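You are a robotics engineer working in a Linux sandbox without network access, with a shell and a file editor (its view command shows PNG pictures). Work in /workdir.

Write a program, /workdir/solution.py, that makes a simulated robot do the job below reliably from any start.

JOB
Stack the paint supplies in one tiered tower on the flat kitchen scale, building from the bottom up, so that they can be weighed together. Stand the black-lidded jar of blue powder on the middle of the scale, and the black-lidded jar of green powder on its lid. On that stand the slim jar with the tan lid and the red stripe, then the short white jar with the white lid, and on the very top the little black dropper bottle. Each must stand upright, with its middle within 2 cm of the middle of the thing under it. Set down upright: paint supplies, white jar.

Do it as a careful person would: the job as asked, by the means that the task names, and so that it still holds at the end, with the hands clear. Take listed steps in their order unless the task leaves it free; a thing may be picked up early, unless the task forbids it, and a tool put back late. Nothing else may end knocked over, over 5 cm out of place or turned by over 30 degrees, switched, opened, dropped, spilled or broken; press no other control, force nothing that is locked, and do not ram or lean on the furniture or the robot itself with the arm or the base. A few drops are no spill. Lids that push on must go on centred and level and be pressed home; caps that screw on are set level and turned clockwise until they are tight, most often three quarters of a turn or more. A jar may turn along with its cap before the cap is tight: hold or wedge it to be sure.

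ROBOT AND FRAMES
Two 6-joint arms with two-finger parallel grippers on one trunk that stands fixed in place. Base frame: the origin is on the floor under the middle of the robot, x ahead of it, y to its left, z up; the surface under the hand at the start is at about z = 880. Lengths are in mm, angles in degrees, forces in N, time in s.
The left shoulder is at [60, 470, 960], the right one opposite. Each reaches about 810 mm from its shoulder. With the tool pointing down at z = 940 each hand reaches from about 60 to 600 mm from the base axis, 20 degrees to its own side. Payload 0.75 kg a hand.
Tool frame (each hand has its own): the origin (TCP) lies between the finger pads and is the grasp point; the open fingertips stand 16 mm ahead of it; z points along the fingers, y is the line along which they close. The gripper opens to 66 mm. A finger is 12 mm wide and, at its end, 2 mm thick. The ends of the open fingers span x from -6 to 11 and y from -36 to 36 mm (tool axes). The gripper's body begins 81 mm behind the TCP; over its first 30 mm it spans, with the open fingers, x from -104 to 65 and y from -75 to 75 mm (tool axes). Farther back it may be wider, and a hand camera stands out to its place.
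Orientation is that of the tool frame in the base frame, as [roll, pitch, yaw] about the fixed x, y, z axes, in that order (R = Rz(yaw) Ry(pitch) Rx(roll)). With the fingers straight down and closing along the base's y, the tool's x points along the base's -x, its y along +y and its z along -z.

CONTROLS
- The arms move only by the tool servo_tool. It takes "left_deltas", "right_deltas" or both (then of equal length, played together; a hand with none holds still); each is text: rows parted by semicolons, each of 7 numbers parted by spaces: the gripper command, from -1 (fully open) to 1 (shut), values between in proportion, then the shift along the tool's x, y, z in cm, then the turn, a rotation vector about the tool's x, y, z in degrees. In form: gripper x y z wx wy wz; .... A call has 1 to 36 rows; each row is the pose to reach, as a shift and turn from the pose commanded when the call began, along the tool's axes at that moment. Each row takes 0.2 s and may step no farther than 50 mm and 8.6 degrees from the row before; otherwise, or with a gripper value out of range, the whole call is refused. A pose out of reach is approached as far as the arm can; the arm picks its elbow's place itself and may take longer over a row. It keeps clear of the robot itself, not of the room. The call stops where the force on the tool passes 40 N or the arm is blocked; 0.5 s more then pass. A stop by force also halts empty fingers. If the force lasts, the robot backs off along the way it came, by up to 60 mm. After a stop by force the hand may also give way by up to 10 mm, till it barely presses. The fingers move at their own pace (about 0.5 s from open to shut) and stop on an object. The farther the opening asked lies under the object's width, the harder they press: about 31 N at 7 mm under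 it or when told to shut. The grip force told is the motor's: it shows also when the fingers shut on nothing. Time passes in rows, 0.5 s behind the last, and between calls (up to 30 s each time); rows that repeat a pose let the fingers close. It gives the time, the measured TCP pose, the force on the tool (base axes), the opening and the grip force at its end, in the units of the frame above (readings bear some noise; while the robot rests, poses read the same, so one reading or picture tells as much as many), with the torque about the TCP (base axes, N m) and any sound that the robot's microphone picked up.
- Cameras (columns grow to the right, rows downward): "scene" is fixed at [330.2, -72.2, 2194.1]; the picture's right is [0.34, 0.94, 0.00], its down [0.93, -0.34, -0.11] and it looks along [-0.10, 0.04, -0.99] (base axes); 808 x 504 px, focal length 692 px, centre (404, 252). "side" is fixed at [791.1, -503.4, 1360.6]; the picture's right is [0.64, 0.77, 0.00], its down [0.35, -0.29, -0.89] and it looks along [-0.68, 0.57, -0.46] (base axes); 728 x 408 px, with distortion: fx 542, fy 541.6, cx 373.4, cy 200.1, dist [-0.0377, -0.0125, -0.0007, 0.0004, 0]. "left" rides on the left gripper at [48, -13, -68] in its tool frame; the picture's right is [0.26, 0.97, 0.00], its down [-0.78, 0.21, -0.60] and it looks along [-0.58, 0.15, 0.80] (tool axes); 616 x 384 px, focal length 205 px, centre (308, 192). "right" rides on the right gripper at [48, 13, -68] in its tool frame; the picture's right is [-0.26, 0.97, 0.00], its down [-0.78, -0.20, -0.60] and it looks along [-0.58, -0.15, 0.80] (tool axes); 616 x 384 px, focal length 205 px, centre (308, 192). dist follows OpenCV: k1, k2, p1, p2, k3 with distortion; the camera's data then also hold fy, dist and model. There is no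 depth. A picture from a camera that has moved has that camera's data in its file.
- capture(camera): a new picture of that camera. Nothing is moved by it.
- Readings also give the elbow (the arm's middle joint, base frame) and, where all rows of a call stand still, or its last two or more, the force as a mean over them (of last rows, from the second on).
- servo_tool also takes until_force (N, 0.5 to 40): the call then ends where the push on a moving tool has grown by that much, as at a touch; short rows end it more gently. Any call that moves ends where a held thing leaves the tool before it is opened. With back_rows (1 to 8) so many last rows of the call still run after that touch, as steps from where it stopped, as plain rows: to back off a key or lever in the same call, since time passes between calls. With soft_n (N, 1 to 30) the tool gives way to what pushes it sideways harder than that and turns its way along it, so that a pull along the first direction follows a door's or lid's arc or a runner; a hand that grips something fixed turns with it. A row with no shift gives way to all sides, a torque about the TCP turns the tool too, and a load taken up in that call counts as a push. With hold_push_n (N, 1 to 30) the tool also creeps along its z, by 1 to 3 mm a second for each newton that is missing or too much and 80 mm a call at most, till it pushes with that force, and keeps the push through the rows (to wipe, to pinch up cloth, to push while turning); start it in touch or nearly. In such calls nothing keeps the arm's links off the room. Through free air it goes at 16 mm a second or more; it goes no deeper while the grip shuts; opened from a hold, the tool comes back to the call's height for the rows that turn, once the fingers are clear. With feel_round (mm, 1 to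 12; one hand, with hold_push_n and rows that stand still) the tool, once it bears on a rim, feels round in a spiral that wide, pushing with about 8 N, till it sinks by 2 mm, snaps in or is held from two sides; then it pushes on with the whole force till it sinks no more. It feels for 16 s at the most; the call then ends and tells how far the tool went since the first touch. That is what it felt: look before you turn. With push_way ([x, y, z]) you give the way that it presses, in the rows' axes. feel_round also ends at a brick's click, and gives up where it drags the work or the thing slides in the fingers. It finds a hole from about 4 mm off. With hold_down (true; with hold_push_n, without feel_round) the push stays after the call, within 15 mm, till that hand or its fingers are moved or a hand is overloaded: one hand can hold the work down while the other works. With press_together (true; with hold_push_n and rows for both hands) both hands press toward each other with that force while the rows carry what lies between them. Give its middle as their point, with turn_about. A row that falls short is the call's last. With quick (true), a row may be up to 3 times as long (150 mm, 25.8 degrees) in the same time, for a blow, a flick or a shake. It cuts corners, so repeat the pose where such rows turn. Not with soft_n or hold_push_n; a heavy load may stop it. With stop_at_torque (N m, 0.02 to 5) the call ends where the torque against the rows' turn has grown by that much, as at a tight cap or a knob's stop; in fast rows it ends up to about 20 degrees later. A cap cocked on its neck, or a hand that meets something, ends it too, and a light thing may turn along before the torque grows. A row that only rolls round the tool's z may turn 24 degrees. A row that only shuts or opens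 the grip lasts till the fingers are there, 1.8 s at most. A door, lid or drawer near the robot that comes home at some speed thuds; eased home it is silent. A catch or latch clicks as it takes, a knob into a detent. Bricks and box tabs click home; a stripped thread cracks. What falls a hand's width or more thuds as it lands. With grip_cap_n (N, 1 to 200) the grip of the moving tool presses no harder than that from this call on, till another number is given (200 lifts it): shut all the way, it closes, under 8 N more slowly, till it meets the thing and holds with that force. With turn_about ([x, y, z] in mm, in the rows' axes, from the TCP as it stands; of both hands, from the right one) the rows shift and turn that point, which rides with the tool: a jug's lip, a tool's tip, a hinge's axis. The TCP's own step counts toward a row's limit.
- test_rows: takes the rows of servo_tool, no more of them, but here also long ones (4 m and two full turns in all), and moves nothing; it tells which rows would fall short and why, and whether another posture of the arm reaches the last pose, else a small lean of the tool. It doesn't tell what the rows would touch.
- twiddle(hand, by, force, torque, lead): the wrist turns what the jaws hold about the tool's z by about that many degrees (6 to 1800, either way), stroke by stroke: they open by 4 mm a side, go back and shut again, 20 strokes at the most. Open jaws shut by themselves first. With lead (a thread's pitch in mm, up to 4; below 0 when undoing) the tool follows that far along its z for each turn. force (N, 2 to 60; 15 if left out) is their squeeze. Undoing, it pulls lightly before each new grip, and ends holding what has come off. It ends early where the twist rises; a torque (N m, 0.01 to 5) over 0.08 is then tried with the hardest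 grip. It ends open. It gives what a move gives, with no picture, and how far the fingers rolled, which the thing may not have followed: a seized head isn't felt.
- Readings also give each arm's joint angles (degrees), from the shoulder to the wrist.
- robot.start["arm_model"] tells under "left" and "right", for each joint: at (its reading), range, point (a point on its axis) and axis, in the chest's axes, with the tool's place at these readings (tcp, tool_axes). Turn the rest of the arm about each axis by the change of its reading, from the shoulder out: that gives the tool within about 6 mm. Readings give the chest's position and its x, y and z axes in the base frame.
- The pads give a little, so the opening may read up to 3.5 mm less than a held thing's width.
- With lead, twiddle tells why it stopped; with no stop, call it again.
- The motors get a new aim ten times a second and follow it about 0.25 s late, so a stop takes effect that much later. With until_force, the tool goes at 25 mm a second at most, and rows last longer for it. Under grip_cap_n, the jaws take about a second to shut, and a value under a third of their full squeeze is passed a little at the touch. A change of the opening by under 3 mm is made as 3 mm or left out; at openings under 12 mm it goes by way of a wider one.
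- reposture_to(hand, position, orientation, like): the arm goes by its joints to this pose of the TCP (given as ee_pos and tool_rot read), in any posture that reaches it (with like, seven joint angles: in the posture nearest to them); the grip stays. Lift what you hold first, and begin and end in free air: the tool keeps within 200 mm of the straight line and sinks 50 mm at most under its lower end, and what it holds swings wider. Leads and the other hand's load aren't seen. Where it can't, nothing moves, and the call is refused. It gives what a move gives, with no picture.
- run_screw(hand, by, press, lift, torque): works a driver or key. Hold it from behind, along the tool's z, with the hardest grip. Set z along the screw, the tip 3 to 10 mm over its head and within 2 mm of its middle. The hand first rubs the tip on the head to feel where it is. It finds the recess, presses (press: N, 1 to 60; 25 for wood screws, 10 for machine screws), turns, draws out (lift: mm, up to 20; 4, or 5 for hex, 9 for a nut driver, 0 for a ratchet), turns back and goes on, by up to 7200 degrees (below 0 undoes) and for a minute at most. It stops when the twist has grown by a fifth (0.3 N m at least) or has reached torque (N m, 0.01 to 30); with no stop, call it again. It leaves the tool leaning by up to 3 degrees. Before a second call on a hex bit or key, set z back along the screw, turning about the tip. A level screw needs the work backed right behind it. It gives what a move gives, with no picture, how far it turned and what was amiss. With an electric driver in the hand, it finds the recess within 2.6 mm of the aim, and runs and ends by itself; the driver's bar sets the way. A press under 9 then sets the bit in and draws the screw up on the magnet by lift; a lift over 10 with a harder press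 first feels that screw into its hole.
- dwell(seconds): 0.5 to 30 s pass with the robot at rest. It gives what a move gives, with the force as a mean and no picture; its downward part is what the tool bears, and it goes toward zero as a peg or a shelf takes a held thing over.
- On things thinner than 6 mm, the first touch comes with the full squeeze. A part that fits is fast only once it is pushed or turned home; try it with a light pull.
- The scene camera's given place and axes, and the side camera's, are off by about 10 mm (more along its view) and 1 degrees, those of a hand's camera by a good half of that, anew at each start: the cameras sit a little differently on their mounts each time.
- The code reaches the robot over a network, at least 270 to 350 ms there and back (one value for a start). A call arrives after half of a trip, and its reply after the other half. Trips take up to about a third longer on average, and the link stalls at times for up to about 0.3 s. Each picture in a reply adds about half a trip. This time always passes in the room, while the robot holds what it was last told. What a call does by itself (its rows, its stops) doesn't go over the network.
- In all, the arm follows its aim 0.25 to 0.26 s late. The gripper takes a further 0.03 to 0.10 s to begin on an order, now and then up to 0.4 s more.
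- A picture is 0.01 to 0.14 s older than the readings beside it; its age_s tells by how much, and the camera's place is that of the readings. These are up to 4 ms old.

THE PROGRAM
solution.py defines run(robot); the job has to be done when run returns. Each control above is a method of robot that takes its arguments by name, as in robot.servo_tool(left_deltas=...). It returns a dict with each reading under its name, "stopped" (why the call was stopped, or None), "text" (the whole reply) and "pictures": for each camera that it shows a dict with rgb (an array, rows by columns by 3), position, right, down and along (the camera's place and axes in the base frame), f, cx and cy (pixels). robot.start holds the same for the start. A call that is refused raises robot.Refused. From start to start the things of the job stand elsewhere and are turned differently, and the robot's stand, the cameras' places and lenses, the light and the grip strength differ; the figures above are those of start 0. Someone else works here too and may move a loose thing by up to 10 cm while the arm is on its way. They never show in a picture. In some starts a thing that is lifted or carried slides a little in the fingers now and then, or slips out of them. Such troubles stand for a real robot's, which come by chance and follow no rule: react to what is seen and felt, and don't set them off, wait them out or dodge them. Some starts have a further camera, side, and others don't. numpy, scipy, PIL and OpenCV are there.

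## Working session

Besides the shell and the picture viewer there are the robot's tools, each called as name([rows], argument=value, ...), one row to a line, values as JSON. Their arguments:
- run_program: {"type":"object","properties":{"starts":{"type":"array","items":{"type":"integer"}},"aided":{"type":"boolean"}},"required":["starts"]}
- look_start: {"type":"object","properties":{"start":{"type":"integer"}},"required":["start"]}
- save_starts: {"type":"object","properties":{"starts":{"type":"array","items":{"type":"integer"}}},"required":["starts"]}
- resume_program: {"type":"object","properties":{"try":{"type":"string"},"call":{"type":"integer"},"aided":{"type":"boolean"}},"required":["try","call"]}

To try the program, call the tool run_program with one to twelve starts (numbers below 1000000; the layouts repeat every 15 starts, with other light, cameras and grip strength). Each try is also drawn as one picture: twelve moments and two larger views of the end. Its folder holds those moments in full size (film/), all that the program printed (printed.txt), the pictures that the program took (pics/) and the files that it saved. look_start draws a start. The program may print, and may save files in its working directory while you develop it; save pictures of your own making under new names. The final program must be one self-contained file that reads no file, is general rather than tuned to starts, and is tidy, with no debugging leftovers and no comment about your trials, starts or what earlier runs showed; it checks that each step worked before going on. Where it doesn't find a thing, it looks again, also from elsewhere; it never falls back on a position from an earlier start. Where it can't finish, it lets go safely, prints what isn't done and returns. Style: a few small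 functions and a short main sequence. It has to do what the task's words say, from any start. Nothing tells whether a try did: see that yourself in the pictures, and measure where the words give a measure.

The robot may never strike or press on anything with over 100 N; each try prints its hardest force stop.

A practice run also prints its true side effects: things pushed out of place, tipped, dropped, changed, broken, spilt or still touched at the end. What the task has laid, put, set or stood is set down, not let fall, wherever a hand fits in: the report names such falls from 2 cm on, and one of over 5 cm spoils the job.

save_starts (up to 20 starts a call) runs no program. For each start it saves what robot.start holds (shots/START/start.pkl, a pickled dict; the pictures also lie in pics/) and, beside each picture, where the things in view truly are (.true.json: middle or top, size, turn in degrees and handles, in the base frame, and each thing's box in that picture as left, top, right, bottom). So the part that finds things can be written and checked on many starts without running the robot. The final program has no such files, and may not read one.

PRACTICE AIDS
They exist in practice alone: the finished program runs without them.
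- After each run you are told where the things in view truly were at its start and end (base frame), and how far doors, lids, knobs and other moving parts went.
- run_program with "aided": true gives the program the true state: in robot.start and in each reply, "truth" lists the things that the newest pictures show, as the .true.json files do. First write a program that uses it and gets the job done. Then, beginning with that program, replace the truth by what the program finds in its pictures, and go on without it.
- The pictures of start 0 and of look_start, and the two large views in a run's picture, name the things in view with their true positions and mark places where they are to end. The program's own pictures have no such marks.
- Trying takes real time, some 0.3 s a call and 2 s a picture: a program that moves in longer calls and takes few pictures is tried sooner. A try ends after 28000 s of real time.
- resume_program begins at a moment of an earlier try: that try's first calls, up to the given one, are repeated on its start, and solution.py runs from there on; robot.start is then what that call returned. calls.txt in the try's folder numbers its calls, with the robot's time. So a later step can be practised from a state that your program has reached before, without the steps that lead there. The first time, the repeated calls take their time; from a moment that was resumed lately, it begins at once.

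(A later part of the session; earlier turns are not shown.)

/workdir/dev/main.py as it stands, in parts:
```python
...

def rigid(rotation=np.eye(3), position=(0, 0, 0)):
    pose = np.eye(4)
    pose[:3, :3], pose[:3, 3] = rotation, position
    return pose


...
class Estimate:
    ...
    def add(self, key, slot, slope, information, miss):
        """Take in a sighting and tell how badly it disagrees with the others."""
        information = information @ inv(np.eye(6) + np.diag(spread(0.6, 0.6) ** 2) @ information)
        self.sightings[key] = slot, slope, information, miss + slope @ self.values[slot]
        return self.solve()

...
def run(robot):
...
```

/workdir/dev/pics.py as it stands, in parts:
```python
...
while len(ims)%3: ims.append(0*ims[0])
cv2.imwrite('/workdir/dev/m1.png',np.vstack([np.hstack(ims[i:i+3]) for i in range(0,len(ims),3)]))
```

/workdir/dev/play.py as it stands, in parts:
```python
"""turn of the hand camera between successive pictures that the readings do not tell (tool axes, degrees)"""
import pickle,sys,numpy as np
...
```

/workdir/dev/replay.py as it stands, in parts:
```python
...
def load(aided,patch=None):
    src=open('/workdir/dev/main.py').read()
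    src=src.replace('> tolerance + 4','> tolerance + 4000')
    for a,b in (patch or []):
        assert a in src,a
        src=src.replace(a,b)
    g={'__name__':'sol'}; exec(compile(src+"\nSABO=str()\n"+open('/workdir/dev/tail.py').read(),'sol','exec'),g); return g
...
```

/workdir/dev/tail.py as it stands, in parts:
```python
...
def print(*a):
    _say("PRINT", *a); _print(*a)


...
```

```bash
cd /workdir && sed -n '/^\[99\]/,/^\[105\]/p' runs/015_start24/trace.txt | cut -c1-140; sed -n '/^\[223\]/,/^\[229\]/p' runs/017_start8/trace.txt | cut -c1-140;  python - <<'E'
import re,glob,numpy as np
rows=[]
for f in sorted(glob.glob('runs/01[2-7]_*/trace.txt')):
    q=q0=None; seen=set(); kind=None
    for l in open(f):
        m=re.match(r'\[(\d+)\] +(glide|swing).* q \[(.*?)\]',l)
        if m: q=np.array(m[3].split(),float)[-3:]; kind=m[2] if kind!='swing' else kind
        m=re.match(r'\[(\d+)\] +sight (left|right) (\w+).{0,6} (ok|NEG) s=([\d.]+) chi=([-\d.]+) d=(\d+) miss \[(.*?)\]',l)
        if m and m[1] not in seen and q is not None:
            seen.add(m[1]); v=np.array(m[8].split(),float)
            if kind=='glide' and q0 is not None and q0[1]*q[1]<0: print(f[5:-10],m[1],m[2],m[3],m[5],m[6],m[7],v,q0,q)
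            q0=q; kind=None
E
```

```text
[99]   swing left [-10.8  -7.4  -2.7] [ 0.1  0.7 -1.1] q [ 38.5  -6.  120.1   7.1   6.4  -4.8]
[100]   sight left green p ok s=0.49 chi=0.7 d=296 miss [ 0.3  0.8 -0.9] 
[101]   glide [ 20.8 -12.9 -57.5] left [ 2.1 -1.1  3.9] [-0.  -0.6 -0.3] q [ 4.9 -2.9 -2. ] F [-3.8, 1.3, 4.9]
[102]   sight left blue po ok s=0.45 chi=42.1 d=277 miss [ 8.   3.9 -1.3] 
[102]   sight left white j ok s=0.74 chi=0.3 d=160 miss [-1.  1. -0.] 
[103]   glide [ 17.9   0.9 -29.4] left [-1.7 -0.5 -1.9] [ 0.1  0.2 -0. ] q [ 1.9 -8.4  0.6] F [-9.7, 7.9, 3.5]
[104]   glide [-1.7 -0.5 -1.9] left [0.6 0.3 1.9] [ 0.  -0.1  0.3] q [ 0.2 -8.8  2. ] F [11.4, -7.8, -5.4]
[105]   sight left white j ok s=0.74 chi=4.7 d=129 miss [-2.  -0.   0.1] 
[223]   swing left [ 1.3  3.  -1.3] [ 0.2 -0.   0.6] q [ 28.9 -35.9 146.4   4.5   8.7  -3.5]
[224]   sight left blue po ok s=0.57 chi=5.4 d=377 miss [ 3.4 -0.4 -3. ] err [ 1.7 -1.5 -0.4] tilt 0
[224]   sight left green p ok s=0.47 chi=8.2 d=358 miss [-1.5  3.7 -0.7] err [ 2.5 -0.7 -0.7] tilt 0
[225]   glide [ 25.2   4.1 -54.1] left [-1.   0.8 -1.4] [ 0.3  0.1 -0. ] q [-0.9 -7.   1.9] F [-0.4, -0.7, 8.5]
[226]   sight left blue po ok s=0.53 chi=22.3 d=341 miss [ 6.5  1.6 -3.6] err [ 1.7 -1.2 -0.5] tilt 0
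[226]   sight left kitchen ok s=0.58 chi=2.2 d=351 miss [-1.4  1.3  0.3] err [ 1.3 -1.3  0.2] tilt 0
[226]   sight left dropper ok s=0.81 chi=1.8 d=152 miss [-1.8 -3.   1.9] err [ 3.2 -0.2 -0.6] tilt 0
[227]   glide [ 16.7   0.7 -37.1] left [ 0.9 -2.2  0. ] [-0.4  0.1 -0.2] q [  2.2 -18.3  -1.2] F [-3.7, 4.5, 6.6]
[228]   sight left kitchen ok s=0.62 chi=3.2 d=337 miss [-0.7  1.4  0.1] err [ 1.4 -1.4  0.2] tilt 0
[228]   sight left dropper ok s=0.74 chi=0.7 d=118 miss [ 0.  -0.7  1.5] err [ 3.3 -0.2 -0.6] tilt 0
[229]   glide [ 12.5  -1.6 -22.2] left [-1.2  0.3 -1.2] [-0.1  0.2  0.1] q [ -0.7 -24.4   1.3] F [-10.3, 3.1, 5.2]
015_start24 102 left blue 0.45 42.1 277 [ 8.   3.9 -1.3] [ 7.1  6.4 -4.8] [ 4.9 -2.9 -2. ]
015_start27 110 left white 0.69 1.8 126 [-1.1  1.4 -0.7] [-5.6  1.5  4.3] [-1.2 -2.5  0.5]
016_start4 172 left blue 0.52 5.2 243 [-0.2 -1.8  1.2] [-3.6  2.5  1.9] [-0.6 -1.9 -1.3]
016_start4 216 left blue 0.52 16.0 358 [ 5.   1.7 -3.9] [-0.5  7.2 -1.2] [-2.3 -7.9  0.5]
016_start5 262 left blue 0.34 2.5 357 [ 2.8  2.1 -3.8] [0.7 9.7 0.7] [-6.2 -6.3  6.7]
016_start6 124 left white 0.77 2.7 122 [-1.9  0.2 -0.9] [-1.3  0.9  0.7] [ 0.9 -4.7 -1.3]
017_start11 153 left dropper 0.78 2.8 126 [-1.3  1.3  0. ] [-2.9  8.3  0.2] [-5.3 -1.8  2.8]
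017_start11 185 left kitchen 0.54 0.3 336 [-0.2 -0.7 -0.3] [-3.3  9.8  0.6] [-0.2 -1.5 -2.4]
017_start11 214 left kitchen 0.52 0.4 348 [ 0.1 -0.7 -0.3] [-7.6 10.   5.9] [-6.  -1.   3.5]
017_start13 213 left white 0.74 0.4 153 [ 0.3  0.8 -0.9] [-0.5 10.6  2.2] [ 0.4 -1.   0.9]
017_start13 248 left blue 0.19 -1.0 259 [ 2.2 -1.3  0.7] [0.6 2.6 0.9] [ 2.6 -9.4 -1.1]
017_start8 226 left blue 0.53 22.3 341 [ 6.5  1.6 -3.6] [ 4.5  8.7 -3.5] [-0.9 -7.   1.9]
```

```bash
cd /workdir && cat > dev/zoom.py <<'E'
"""zoom.py RUN NAME idx...: crops round the true place of a thing"""
import sys,pickle,numpy as np,cv2
ims=[]
for spec in sys.argv[1:]:
  run,name,*idx=spec.split(',')
  L=pickle.load(open(f'/workdir/runs/{run}/log.pkl','rb'))
  for a in idx:
    i=int(a); cam=L[i][1]['camera']; p=L[i][2]['pictures'][cam]
    T=[t for j in range(i,i-4,-1) if not isinstance(L[j][2],str) for t in L[j][2].get('truth') or [] if t['name'].startswith(name)]
    t=max(T[:2],key=lambda t:t['tilt']); d=np.array(t['centre'])-p['position']; c=np.array([d@p['right'],d@p['down']])/(d@p['along'])*p['f']+[p['cx'],p['cy']]
    z=320/(130*p['f']/(d@p['along'])); sg=1 if cam=='scene' else -1
    im=cv2.warpAffine((255*(p['rgb'][...,::-1]/255.)**.85).astype(np.uint8),np.array([[sg*z,0,160-sg*z*c[0]],[0,sg*z,160-sg*z*c[1]]]),(320,320),flags=cv2.INTER_CUBIC)
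    cv2.putText(im,f'{run[4:]} {a}',(5,20),0,.5,(0,255,255),1); ims.append(im)
while len(ims)%6: ims.append(0*ims[0])
cv2.imwrite('/workdir/dev/m1.png',np.vstack([np.hstack(ims[i:i+6]) for i in range(0,len(ims),6)]))
E
python dev/zoom.py 017_start10,glitter,171,172,173,177,182,225 017_start8,glitter,178,179,182,184,186,188 017_start13,powder,32,33,75,78 017_start8,scent,251,252; python - <<'E'
import pickle
L=pickle.load(open('/workdir/runs/017_start10/log.pkl','rb'))
print([t for t in L[171][2]['truth'] if t['name'].startswith('glitter')])
E
```

```text
[{'name': 'glitter jar', 'centre': [379.0, 305.0, 899.0], 'size': [39.0, 39.0, 34.0], 'yaw': -143.0, 'tilt': 94, 'foot_top_z': [870.0, 927.0]}]Traceback (most recent call last):
  File "/workdir/dev/zoom.py", line 8, in <module>
    i=int(a); cam=L[i][1]['camera']; p=L[i][2]['pictures'][cam]
                  ~~~~~~~^^^^^^^^^^
KeyError: 'camera'
```

View /workdir/dev/m1.png

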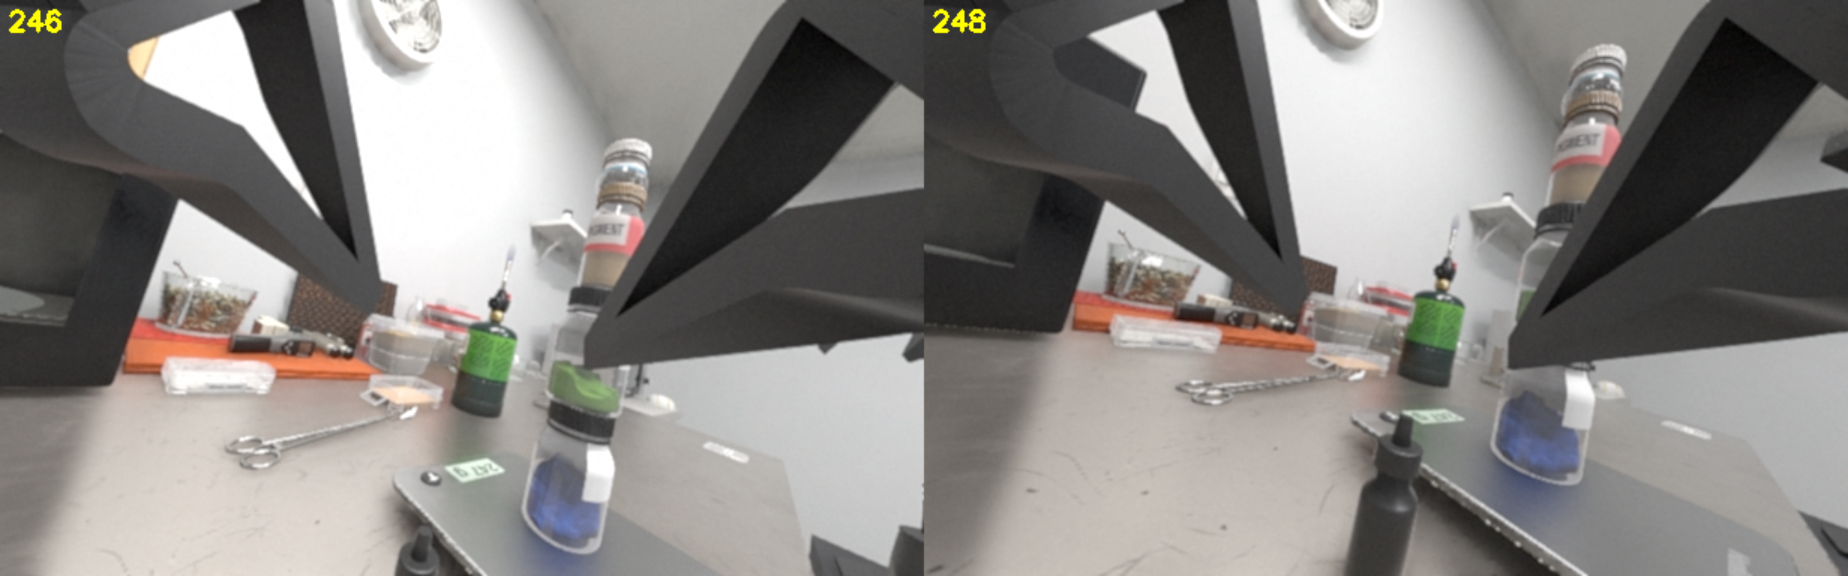

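```bash
cd /workdir && sed -i 's/    i=int(a); cam=/    i=int(a)\n    while L[i][0]!="capture": i+=1\n    cam=/' dev/zoom.py && python dev/zoom.py 017_start10,glitter,171,172,173,177,182,225 017_start8,glitter,178,179,182,184,186,188 017_start13,powder,32,33,75,78 017_start8,scent,251,252
```

```text
(no output)
```

View /workdir/dev/m1.png

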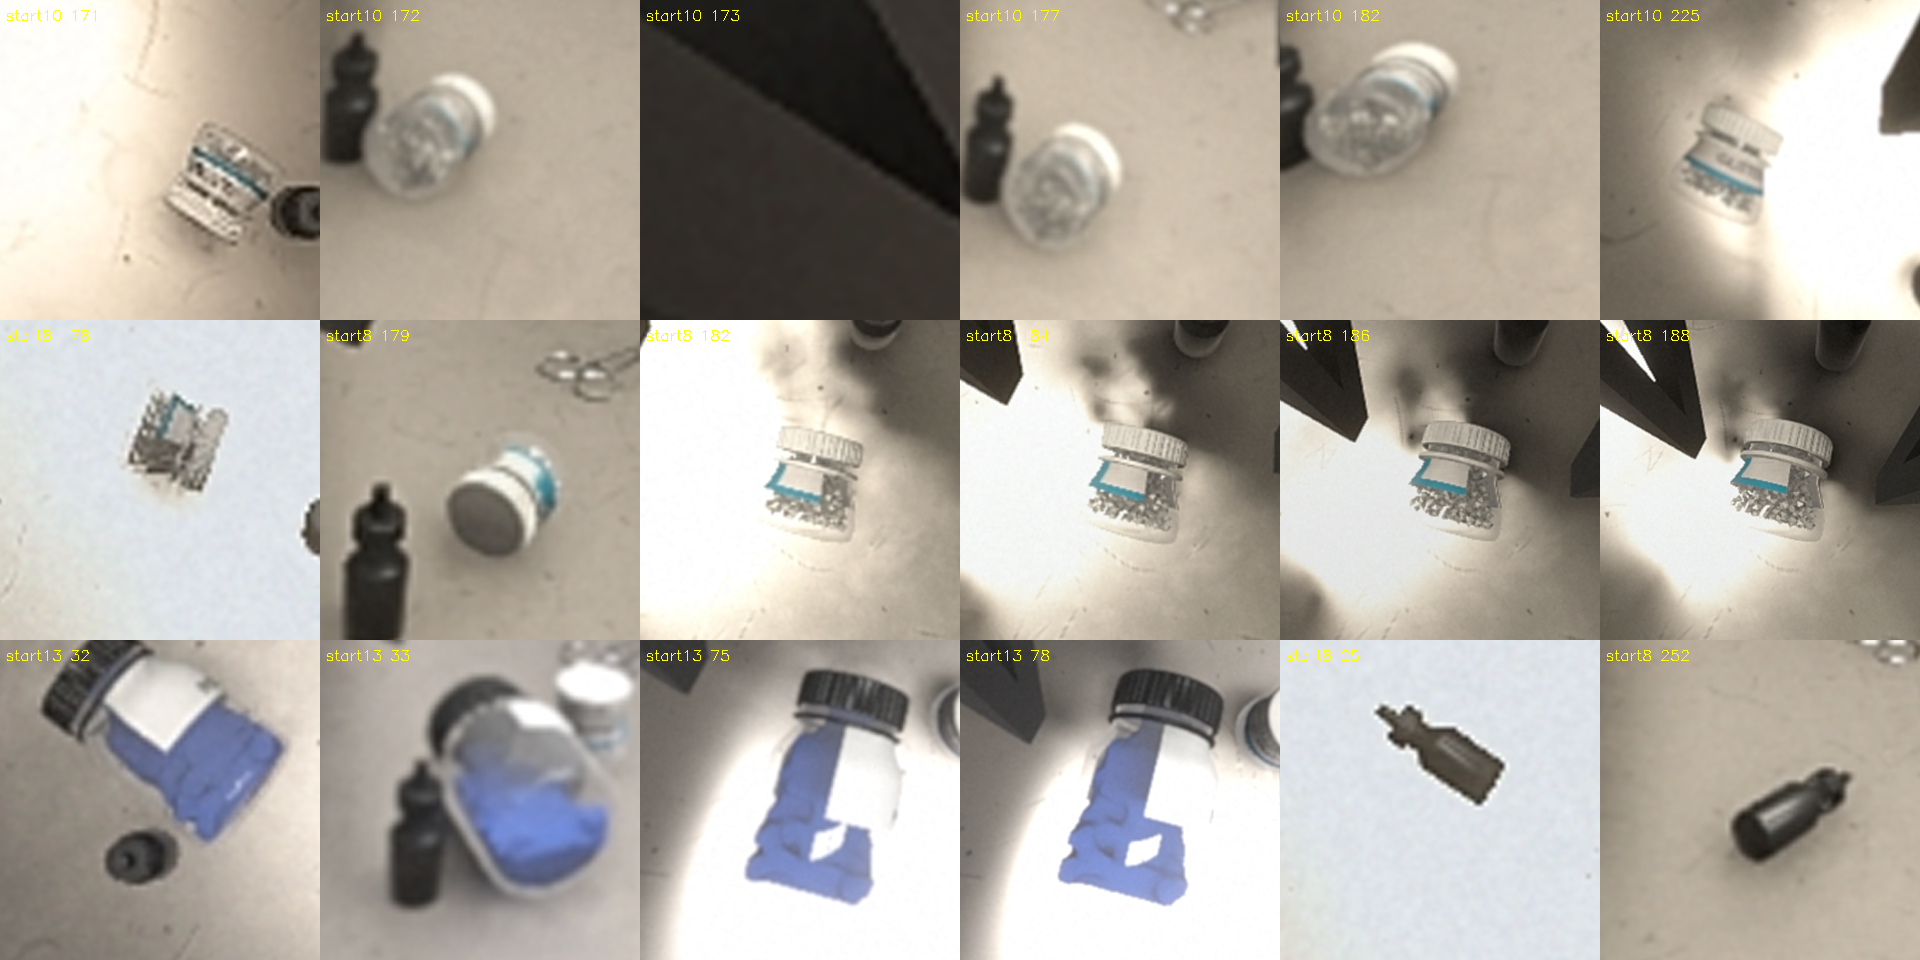

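```bash
cd /workdir; wc -l dev/main.py; cat dev/build.sh
```

```text
1029 dev/main.py
#!/bin/bash
# build.sh final | dev ["slide:blue drop:any late:slim nudge:white"]
cd /workdir
case $1 in
 final) cp dev/main.py solution.py;;
 *) (cat dev/main.py; echo; echo "SABO = '$2'"; cat dev/tail.py) > solution.py;;
esac
python -c "import solution; solution.run" && rm -rf __pycache__
```

```bash
cd /workdir; sed -n 1,420p dev/main.py
```

```text
"""Stack the paint supplies into one tower on the kitchen scale.

Things are found by their outlines. Each sighting also refines how far the arms and the cameras
are off, so that the hands can be steered to true places. Units are mm; poses are 4x4 matrices.
"""
from collections import namedtuple
from itertools import product

import cv2
import numpy as np
from numpy.linalg import inv, norm
from scipy.spatial.transform import Rotation

TABLE = 880.0
UP = np.array([0, 0, 1.0])


class Setback(Exception):
    """A step did not work out."""


class Impasse(Setback):
    """There is no step left to try."""


# ---------------------------------------------------------------- poses

def rigid(rotation=np.eye(3), position=(0, 0, 0)):
    pose = np.eye(4)
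    pose[:3, :3], pose[:3, 3] = rotation, position
    return pose


def upright(position, azimuth=0):
    return rigid(Rotation.from_rotvec(UP * azimuth).as_matrix(), position)


def shifted(pose, shift):
    return rigid(pose[:3, :3], pose[:3, 3] + shift)


def nudged(pose, step):
    """The pose turned about its own origin by step[:3] (radians) and shifted by step[3:]."""
    return rigid(Rotation.from_rotvec(step[:3]).as_matrix() @ pose[:3, :3], pose[:3, 3] + step[3:])


def difference(pose, origin):
    """The step that takes origin to pose."""
    turn = Rotation.from_matrix(pose[:3, :3] @ origin[:3, :3].T).as_rotvec()
    return np.r_[turn, pose[:3, 3] - origin[:3, 3]]


def carry(pose, points):
    return np.asarray(points, float) @ pose[:3, :3].T + pose[:3, 3]


def lying(pose):
    return pose[2, 2] < 0.5


def spread(degrees, millimetres):
    """Standard deviations of a step."""
    return np.r_[np.radians(degrees) * np.ones(3), millimetres * np.ones(3)]


def linearise(function, values):
    """A pose that depends on some values, and the step it takes per unit of each."""
    pose = function(values)
    return pose, np.column_stack([difference(function(values + d), pose) for d in np.eye(len(values)) * 1e-5]) / 1e-5


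# ---------------------------------------------------------------- the things

CIRCLE = np.array([(np.cos(a), np.sin(a)) for a in (np.arange(48) + 0.5) * np.pi / 24])
Part = namedtuple("Part", "points dark samples")
Shape = namedtuple("Shape", "parts height radius grips half", defaults=((), (0, 0)))


def lathe(profile, dark=False, samples=60, half=(0, 0)):
    """A convex part from (height, radius) pairs; half stretches it into a rounded box."""
    rings = [np.c_[CIRCLE * r + np.sign(CIRCLE) * half, np.full(len(CIRCLE), z)] for z, r in profile]
    return Part(np.vstack(rings), dark, samples)


# Parts are listed from the top down, the heights to grip at from the best down.
POWDER = Shape([lathe([(71.5, 23.4), (88.7, 23.5), (89.3, 22.8)], dark=True),
                lathe([(30, 28), (54, 28), (60, 26.3), (68, 21.5)], samples=50),
                lathe([(3.5, 25.3), (5, 25.8), (31, 25.8)], samples=50)], 89, 28, (44, 79))
PIGMENT = Shape([lathe([(85.6, 17.9), (86.2, 17.4)]), lathe([(73, 18), (85, 18)], samples=50),
                 lathe([(28, 20), (58, 20), (71, 15)], samples=50),
                 lathe([(3, 17.5), (4.5, 18), (29, 18)], samples=50)], 86, 20, (46, 78))
GLITTER = Shape([lathe([(36.5, 17.5), (37, 17)]), lathe([(24.5, 17.6), (36, 17.6)], samples=50),
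                 lathe([(0, 18), (2, 19.5), (6, 19.5), (12, 18.4), (22, 15.8)], samples=50)],
                37, 19.5, (26, 31))
DROPPER = Shape([lathe([(49, 4), (58.5, 2.8)], True, 12), lathe([(40, 8.8), (49, 8.8)], True, 30),
                 lathe([(34, 6.3), (40, 6.3)], True, 8),
                 lathe([(0, 10.2), (1, 10.9), (30, 10.9), (34.5, 7)], True)], 58, 11, (26, 31, 43))
SCALE = Shape([lathe([(15, 20), (18, 20)], samples=160, half=(65, 90))], 18, 20, half=(65, 90))


class Thing:
    """A thing to be found; tint weighs the logarithms of red, green and blue so that its colour stands out."""

    def __init__(self, name, shape, tint=(0, 0, 0)):
        self.name, self.shape, self.tint = name, shape, np.array(tint)
        self.guess = self.slot = None
        self.missed = False


def distance(shape, points):
    """How far points, given in the thing's own axes, lie outside it."""
    sideways = norm(np.maximum(abs(points[..., :2]) - shape.half, 0), axis=-1) - shape.radius
    return np.maximum(sideways, abs(points[..., 2] - shape.height / 2) - shape.height / 2)


# ---------------------------------------------------------------- outlines in pictures

def sample(image, pixels):
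    flat = pixels.reshape(-1, pixels.shape[-2], 2).astype(np.float32)
    return cv2.remap(image, flat, None, cv2.INTER_LINEAR).reshape(pixels.shape[:-1] + image.shape[2:])


def edge_maps(rgb):
    """Per pixel: the direction in which it gets brighter, and the doubled direction of any edge."""
    smooth = cv2.GaussianBlur(rgb, (0, 0), 0.9)
    gx, gy = (cv2.Sobel(smooth, cv2.CV_32F, *order) / 8 for order in ((1, 0), (0, 1)))
    energy = (gx * gx + gy * gy).mean(2) + 12
    return np.dstack([gx.mean(2) / np.sqrt(energy), gy.mean(2) / np.sqrt(energy),
                      (gx * gx - gy * gy).mean(2) / energy, 2 * (gx * gy).mean(2) / energy])


def edge_template(normals, dark):
    """What edge_maps holds on an outline with these outward normals."""
    x, y = normals.T
    return np.c_[x * dark, y * dark, (x * x - y * y) * ~dark, 2 * x * y * ~dark].astype(np.float32)


class View:
    """A picture, with a mask of the pixels that the fingers and their load leave free."""

    def __init__(self, picture):
        self.rgb = np.asarray(picture["rgb"], np.float32)
        self.focal, self.centre = picture["f"], np.array([picture["cx"], picture["cy"]]) - 0.5
        axes = np.column_stack([picture[key] for key in ("right", "down", "along")])
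        self.told = rigid(Rotation.from_matrix(axes).as_matrix(), picture["position"])
        self.smooth, self.edges = cv2.GaussianBlur(self.rgb, (0, 0), 0.7), edge_maps(self.rgb)
        self.free, self.key = np.pad(np.ones(np.subtract(self.rgb.shape[:2], 6), np.float32), 3), object()

    def project(self, points):
        return points[..., :2] / np.maximum(points[..., 2:], 5) * self.focal + self.centre

    def shows(self, free, shape, pose):
        """Whether enough of the outline of a thing at this pose falls on free pixels."""
        if carry(pose, shape.parts[0].points)[:, 2].min() < 25 or norm(pose[:3, 3]) > self.range:
            return False
        return sample(free, self.project(silhouette(self, shape, pose)[0])).sum() >= 40

    def motion(self, pose, points, normals):
        """How far each outline point moves along its normal with a step of the pose."""
        slope = np.c_[normals, -(normals * points[:, :2]).sum(1) / points[:, 2]] * self.focal / points[:, 2:]
        return np.c_[np.cross(points - pose[:3, 3], slope), slope]


def cover(mask, pixels):
    hull = cv2.convexHull(np.clip(pixels, -3000, 3000).round().astype(np.int32))
    cv2.fillConvexPoly(mask, hull, 0)
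    cv2.polylines(mask, [hull], True, 0, 4)


def cover_thing(view, mask, shape, pose):
    for part in shape.parts:
        cover(mask, view.project(carry(pose, part.points)))


def silhouette(view, shape, pose):
    """Points (camera axes), their normals in the picture and their darkness along a thing's outline."""
    found, hulls = [], [carry(pose, part.points) for part in shape.parts]
    hulls = [h[cv2.convexHull(view.project(h).astype(np.float32), returnPoints=False)[:, 0]] for h in hulls]
    for index, (hull, part) in enumerate(zip(hulls, shape.parts)):
        loop = np.vstack([hull, hull[:1]])
        sides = np.diff(view.project(loop), axis=0)
        lengths = norm(sides, axis=1) + 1e-9
        places = np.interp((np.arange(part.samples) + 0.5) / part.samples * lengths.sum(),
                           np.r_[0, lengths.cumsum()], np.arange(len(loop)))
        side = places.astype(int)
        points = loop[side] + (places - side)[:, None] * (loop[side + 1] - loop[side])
        normals = sides[side, ::-1] * [1, -1] / lengths[side, None]
        keep = np.ones(part.samples, bool)
        for other, rim in enumerate(hulls):
            if other != index and (index > 0 or shape.parts[other].dark):
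                rim = view.project(rim).astype(np.float32)
                keep &= np.array([cv2.pointPolygonTest(rim, tuple(p), True) < -0.7 for p in view.project(points)])
        found.append((points[keep], normals[keep], np.full(keep.sum(), part.dark)))
    return [np.concatenate(column) for column in zip(*found)]


JITTER = np.vstack([np.zeros(6), np.random.default_rng(0).uniform(-1, 1, (24, 6))])


def coarse_fit(view, free, outline, pose, covariance, cells):
    """Try a grid of poses within the covariance, then finer ones round the best: the best pose and its score."""
    points, normals, dark = outline(pose)
    variances, directions = np.linalg.eigh(covariance)
    root = directions * np.sqrt(np.maximum(variances, 0))
    _, reach, modes = np.linalg.svd(view.motion(pose, points, normals) @ root, full_matrices=False)
    counts = 3.3 * reach / np.sqrt(len(points))
    while np.prod(2 * counts.round() + 1) > cells:
        counts /= 1.15
    spacing = 3.3 / np.maximum(counts.round(), 1) * (counts > 0.5)
    grid = np.stack(np.meshgrid(*[np.arange(-n, n + 1) for n in counts.round()]), -1) * spacing
    grid = grid[(grid ** 2).sum(-1) < 14]
    for keep in (len(grid) // 100 + 4, len(grid) // 400 + 2, 1):
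        steps = grid @ modes @ root.T
        turns = Rotation.from_rotvec(steps[:, :3]).as_matrix().transpose(0, 2, 1)
        pixels = view.project((points - pose[:3, 3]) @ turns + (pose[:3, 3] + steps[:, 3:])[:, None])
        scores = np.einsum("knc,nc,kn->k", sample(view.edges, pixels), edge_template(normals, dark), sample(free, pixels))
        best = np.argsort(0.006 * (grid ** 2).sum(1) - scores / len(points))[:keep]
        spacing = spacing / 2
        grid = (grid[best, None] + JITTER * spacing).reshape(-1, 6)
    return nudged(pose, steps[best[0]]), scores[best[0]] / len(points)


def nearest_edges(view, pixels, normals, dark, reach):
    """For each outline point the distance to the best edge along its normal, and how clear that is."""
    offsets = np.arange(-reach, reach + 0.01, 0.125)
    line = pixels[:, None] + offsets[:, None] * normals[:, None]
    rise = sample(view.smooth, line + 0.6 * normals[:, None]) - sample(view.smooth, line - 0.6 * normals[:, None])
    strength = np.where(dark[:, None], rise.mean(2), np.sqrt((rise ** 2).mean(2)))
    peak = np.zeros(strength.shape, bool)
    peak[:, 1:-1] = (strength[:, 1:-1] >= strength[:, :-2]) & (strength[:, 1:-1] > strength[:, 2:])
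    best = np.argmax(peak * np.sqrt(np.maximum(strength, 0)) * np.exp(-0.5 * (offsets / reach) ** 2), axis=1)
    rows = np.arange(len(pixels))
    clear = (sample(view.edges, line[rows, best]) * edge_template(normals, dark)).sum(1)
    return offsets[best], np.clip(clear, 0, 1) * peak[rows, best]


def fit(view, free, outline, expected, covariance):
    """Fit an outline to the picture: its pose, the information on it, and the share of it on edges."""
    pose = coarse_fit(view, free, outline, expected, covariance, 30000)[0]
    for reach in (4, 3, 3, 2, 2, 2):
        points, normals, dark = outline(pose)
        pixels = view.project(points)
        visible = sample(free, pixels) > 0.99
        miss, clear = nearest_edges(view, pixels, normals, dark, reach)
        weight = visible * clear / (1 + (miss / (0.35 * reach)) ** 2)
        motion = view.motion(pose, points, normals)
        information = 1.5 * motion.T @ (motion * weight[:, None])
        pull = 1.5 * covariance @ motion.T @ (weight * miss) - difference(pose, expected)
        pose = nudged(pose, np.linalg.solve(np.eye(6) + covariance @ information, pull))
    return pose, information, weight.sum() / max(visible.sum(), 45)


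def marks(view, shape, pose):
    """The edges that the picture shows on a thing, as an outline that moves with it."""
    outside, inward = np.ones_like(view.free), inv(pose)
    cover_thing(view, outside, shape, pose)
    rows, columns = np.nonzero(cv2.Canny(view.smooth.astype(np.uint8), 25, 50) * (view.free > outside))
    chosen = np.linspace(0, len(rows) - 1, min(len(rows), 200)).astype(int)
    pixels, rise = np.c_[columns, rows][chosen], view.edges[rows[chosen], columns[chosen], :2]
    eye, rays = inward[:3, 3], np.c_[(pixels - view.centre) / view.focal, np.ones(len(pixels))] @ pose[:3, :3]
    flat = (rays[:, :2] ** 2).sum(1)
    middle = -rays[:, :2] @ eye[:2] / flat
    depth = middle - np.sqrt(np.maximum(middle ** 2 - (eye[:2] @ eye[:2] - shape.radius ** 2) / flat, 0))
    points, normals = eye + depth[:, None] * rays, rise / (norm(rise, axis=1, keepdims=True) + 1e-6)
    return lambda moved: (carry(moved, points), normals, np.ones(len(points), bool))


FINGER = np.array([(13.8, 15.4, -15), (7.4, 2.2, 16), (7.4, 0.2, 16), (-2.5, 0.2, 16), (-17, 4.2, -25)])


def finger_corners(opening, pose):
    return [carry(pose, (FINGER + [0, opening / 2, 0]) * [1, side, 1]) for side in (-1, 1)]


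def finger_outline(view, opening, pose):
    points, normals = [], []
    for side, corners in zip((-1, 1), finger_corners(opening, pose)):
        for a, b, count in ((0, 1, 16), (2, 3, 6), (3, 4, 16)):
            points.append(np.linspace(corners[a], corners[b], count + 2)[1:-1])
            along = side * (view.project(corners[b]) - view.project(corners[a]))
            normals.append(np.tile([-along[1], along[0]] / norm(along), (count, 1)))
    return np.vstack(points), np.vstack(normals), np.ones(76, bool)


def cover_fingers(view, opening, pose):
    for corners in finger_corners(opening, pose):
        a, b, c, d, e = view.project(corners)
        cover(view.free, np.array([b + (a - b) * 8, b, c, d, d + (e - d) * 8]))


# ---------------------------------------------------------------- what is known

class Estimate:
    """Robust least squares over all sightings, for the things' places and the robot's errors."""

    def __init__(self):
        self.sigma, self.values, self.covariance, self.sightings = np.zeros(0), np.zeros(0), None, {}

    def unknowns(self, sigma):
        """Add unknowns with these standard deviations and return their slot."""
        self.sigma, self.values = np.r_[self.sigma, sigma], np.r_[self.values, np.zeros(len(sigma))]
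        self.solve()
        return np.arange(len(self.sigma) - len(sigma), len(self.sigma))

    def add(self, key, slot, slope, information, miss):
        """Take in a sighting and tell how badly it disagrees with the others."""
        information = information @ inv(np.eye(6) + np.diag(spread(0.6, 0.6) ** 2) @ information)
        self.sightings[key] = slot, slope, information, miss + slope @ self.values[slot]
        return self.solve()

    def solve(self):
        misfit = 0
        for tolerance in (200, 20, 6, 6):
            normal, pull = np.diag(1 / self.sigma ** 2), np.zeros(len(self.sigma))
            for slot, slope, information, seen in self.sightings.values():
                miss = seen - slope @ self.values[slot]
                misfit = miss @ information @ miss
                weighted = slope.T @ information / (1 + misfit / tolerance)
                normal[np.ix_(slot, slot)] += weighted @ slope
                pull[slot] += weighted @ seen
            self.covariance = inv(normal)
            self.values = self.covariance @ pull
        return misfit


class World:
    def __init__(self):
        self.estimate, self.ground = Estimate(), None
        self.scale = Thing("kitchen scale", SCALE)
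        self.supplies = [Thing("blue powder jar", POWDER, (0, -1, 1)), Thing("green powder jar", POWDER, (-0.5, 1, -0.5)),
                         Thing("slim jar", PIGMENT, (0.5, 0, -0.5)), Thing("white jar", GLITTER),
                         Thing("dropper bottle", DROPPER)]
        self.things = self.supplies[:2] + [self.scale] + self.supplies[2:]

    def known(self):
        return [thing for thing in self.things if thing.guess is not None]

    def put(self, thing, pose, doubt):
        lean = 3 if lying(pose) else 0.2
        thing.guess, thing.missed = pose, False
        thing.slot = self.estimate.unknowns(spread([lean, lean, 3], np.array([doubt, doubt, 0.2 + lean / 2])))

    def pose(self, thing):
        return nudged(thing.guess, self.estimate.values[thing.slot])

    def top(self, thing):
        return carry(self.pose(thing), UP * thing.shape.height)

    def offset(self, thing, under):
        """How far a thing's foot is from the middle of another's top."""
        if thing.guess is None or under.guess is None or lying(thing.guess) or lying(under.guess):
            return np.inf
        return norm(self.pose(thing)[:3, 3] - self.top(under))

    def loaded(self, under):
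        return any(self.offset(thing, under) < 25 for thing in self.supplies)

    def tower(self):
        """The scale and the supplies that stand on it in their order; one on top has to be well centred."""
        tower = [self.scale]
        for thing in self.supplies:
            if self.offset(thing, tower[-1]) > (19 if self.loaded(thing) else 11):
                break
            tower.append(thing)
        return tower

    def camera(self, view):
        return view.place(self.estimate.values[view.slot])

    def unhidden(self, view, thing):
        """The view's free pixels without those on supplies in front of this thing, or on any if it is not found."""
        free, camera = view.free.copy(), self.camera(view)
        away = np.inf if thing.guess is None or thing is self.scale else norm(self.top(thing) - camera[:3, 3])
        for other in self.known():
            if other not in (thing, self.scale) and norm(self.top(other) - camera[:3, 3]) < away:
                cover_thing(view, free, other.shape, inv(camera) @ self.pose(other))
        return free

    def sight(self, view, thing, search=2):
        """Evidence for the thing being where it is expected: below zero against, zero if the view cannot tell."""
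        key, slot, free = (view.key, thing.slot[0]), np.r_[view.slot, thing.slot], self.unhidden(view, thing)
        if self.estimate.sightings.pop(key, None):
            self.estimate.solve()
        expected, slope = linearise(lambda v: inv(view.place(v[:-6])) @ nudged(thing.guess, v[-6:]),
                                    self.estimate.values[slot])
        if not view.shows(free, thing.shape, expected):
            return 0
        covariance = search * slope @ self.estimate.covariance[np.ix_(slot, slot)] @ slope.T + np.diag(spread(0.5, 1.5) ** 2)
        pose, information, support = fit(view, free, lambda p: silhouette(view, thing.shape, p), expected, covariance)
        by_chance = min(0.3 + np.sqrt(np.trace(covariance[3:, 3:])) / 200, 0.55)
        if support < by_chance:
            return min(support - 0.3, 0)
        misfit = self.estimate.add(key, slot, slope, information, difference(pose, expected))
        return support - 0.3 if misfit < 80 else -0.05

    def look(self, views):
        """The summed evidence for each known thing."""
        return {thing: sum(self.sight(view, thing) for view in views) for thing in self.known()}


# ---------------------------------------------------------------- the robot

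class Overhead:
    def __init__(self, robot, estimate):
        self.robot, self.slot = robot, estimate.unknowns(spread(0.8, 12))

    def capture(self):
        view = View(self.robot.capture(camera="scene")["pictures"]["scene"])
        view.slot, view.range, view.place = self.slot, np.inf, lambda errors: nudged(view.told, errors)
        return view


class Arm:
    """Steers one arm by its joints, making up for their offsets, sag and friction."""
    JOINTS = [0, 1, 3, 4, 5, 6]
    FRICTION = np.radians([0.1, 0.2, 0.5, 0.15, 0.3, 0.15])
    DRAWN_IN = np.radians([-58, 128, 0, 74, 0])

    def __init__(self, robot, side, estimate):
        self.robot, self.side, self.estimate, self.squeeze = robot, side, estimate, -1
```

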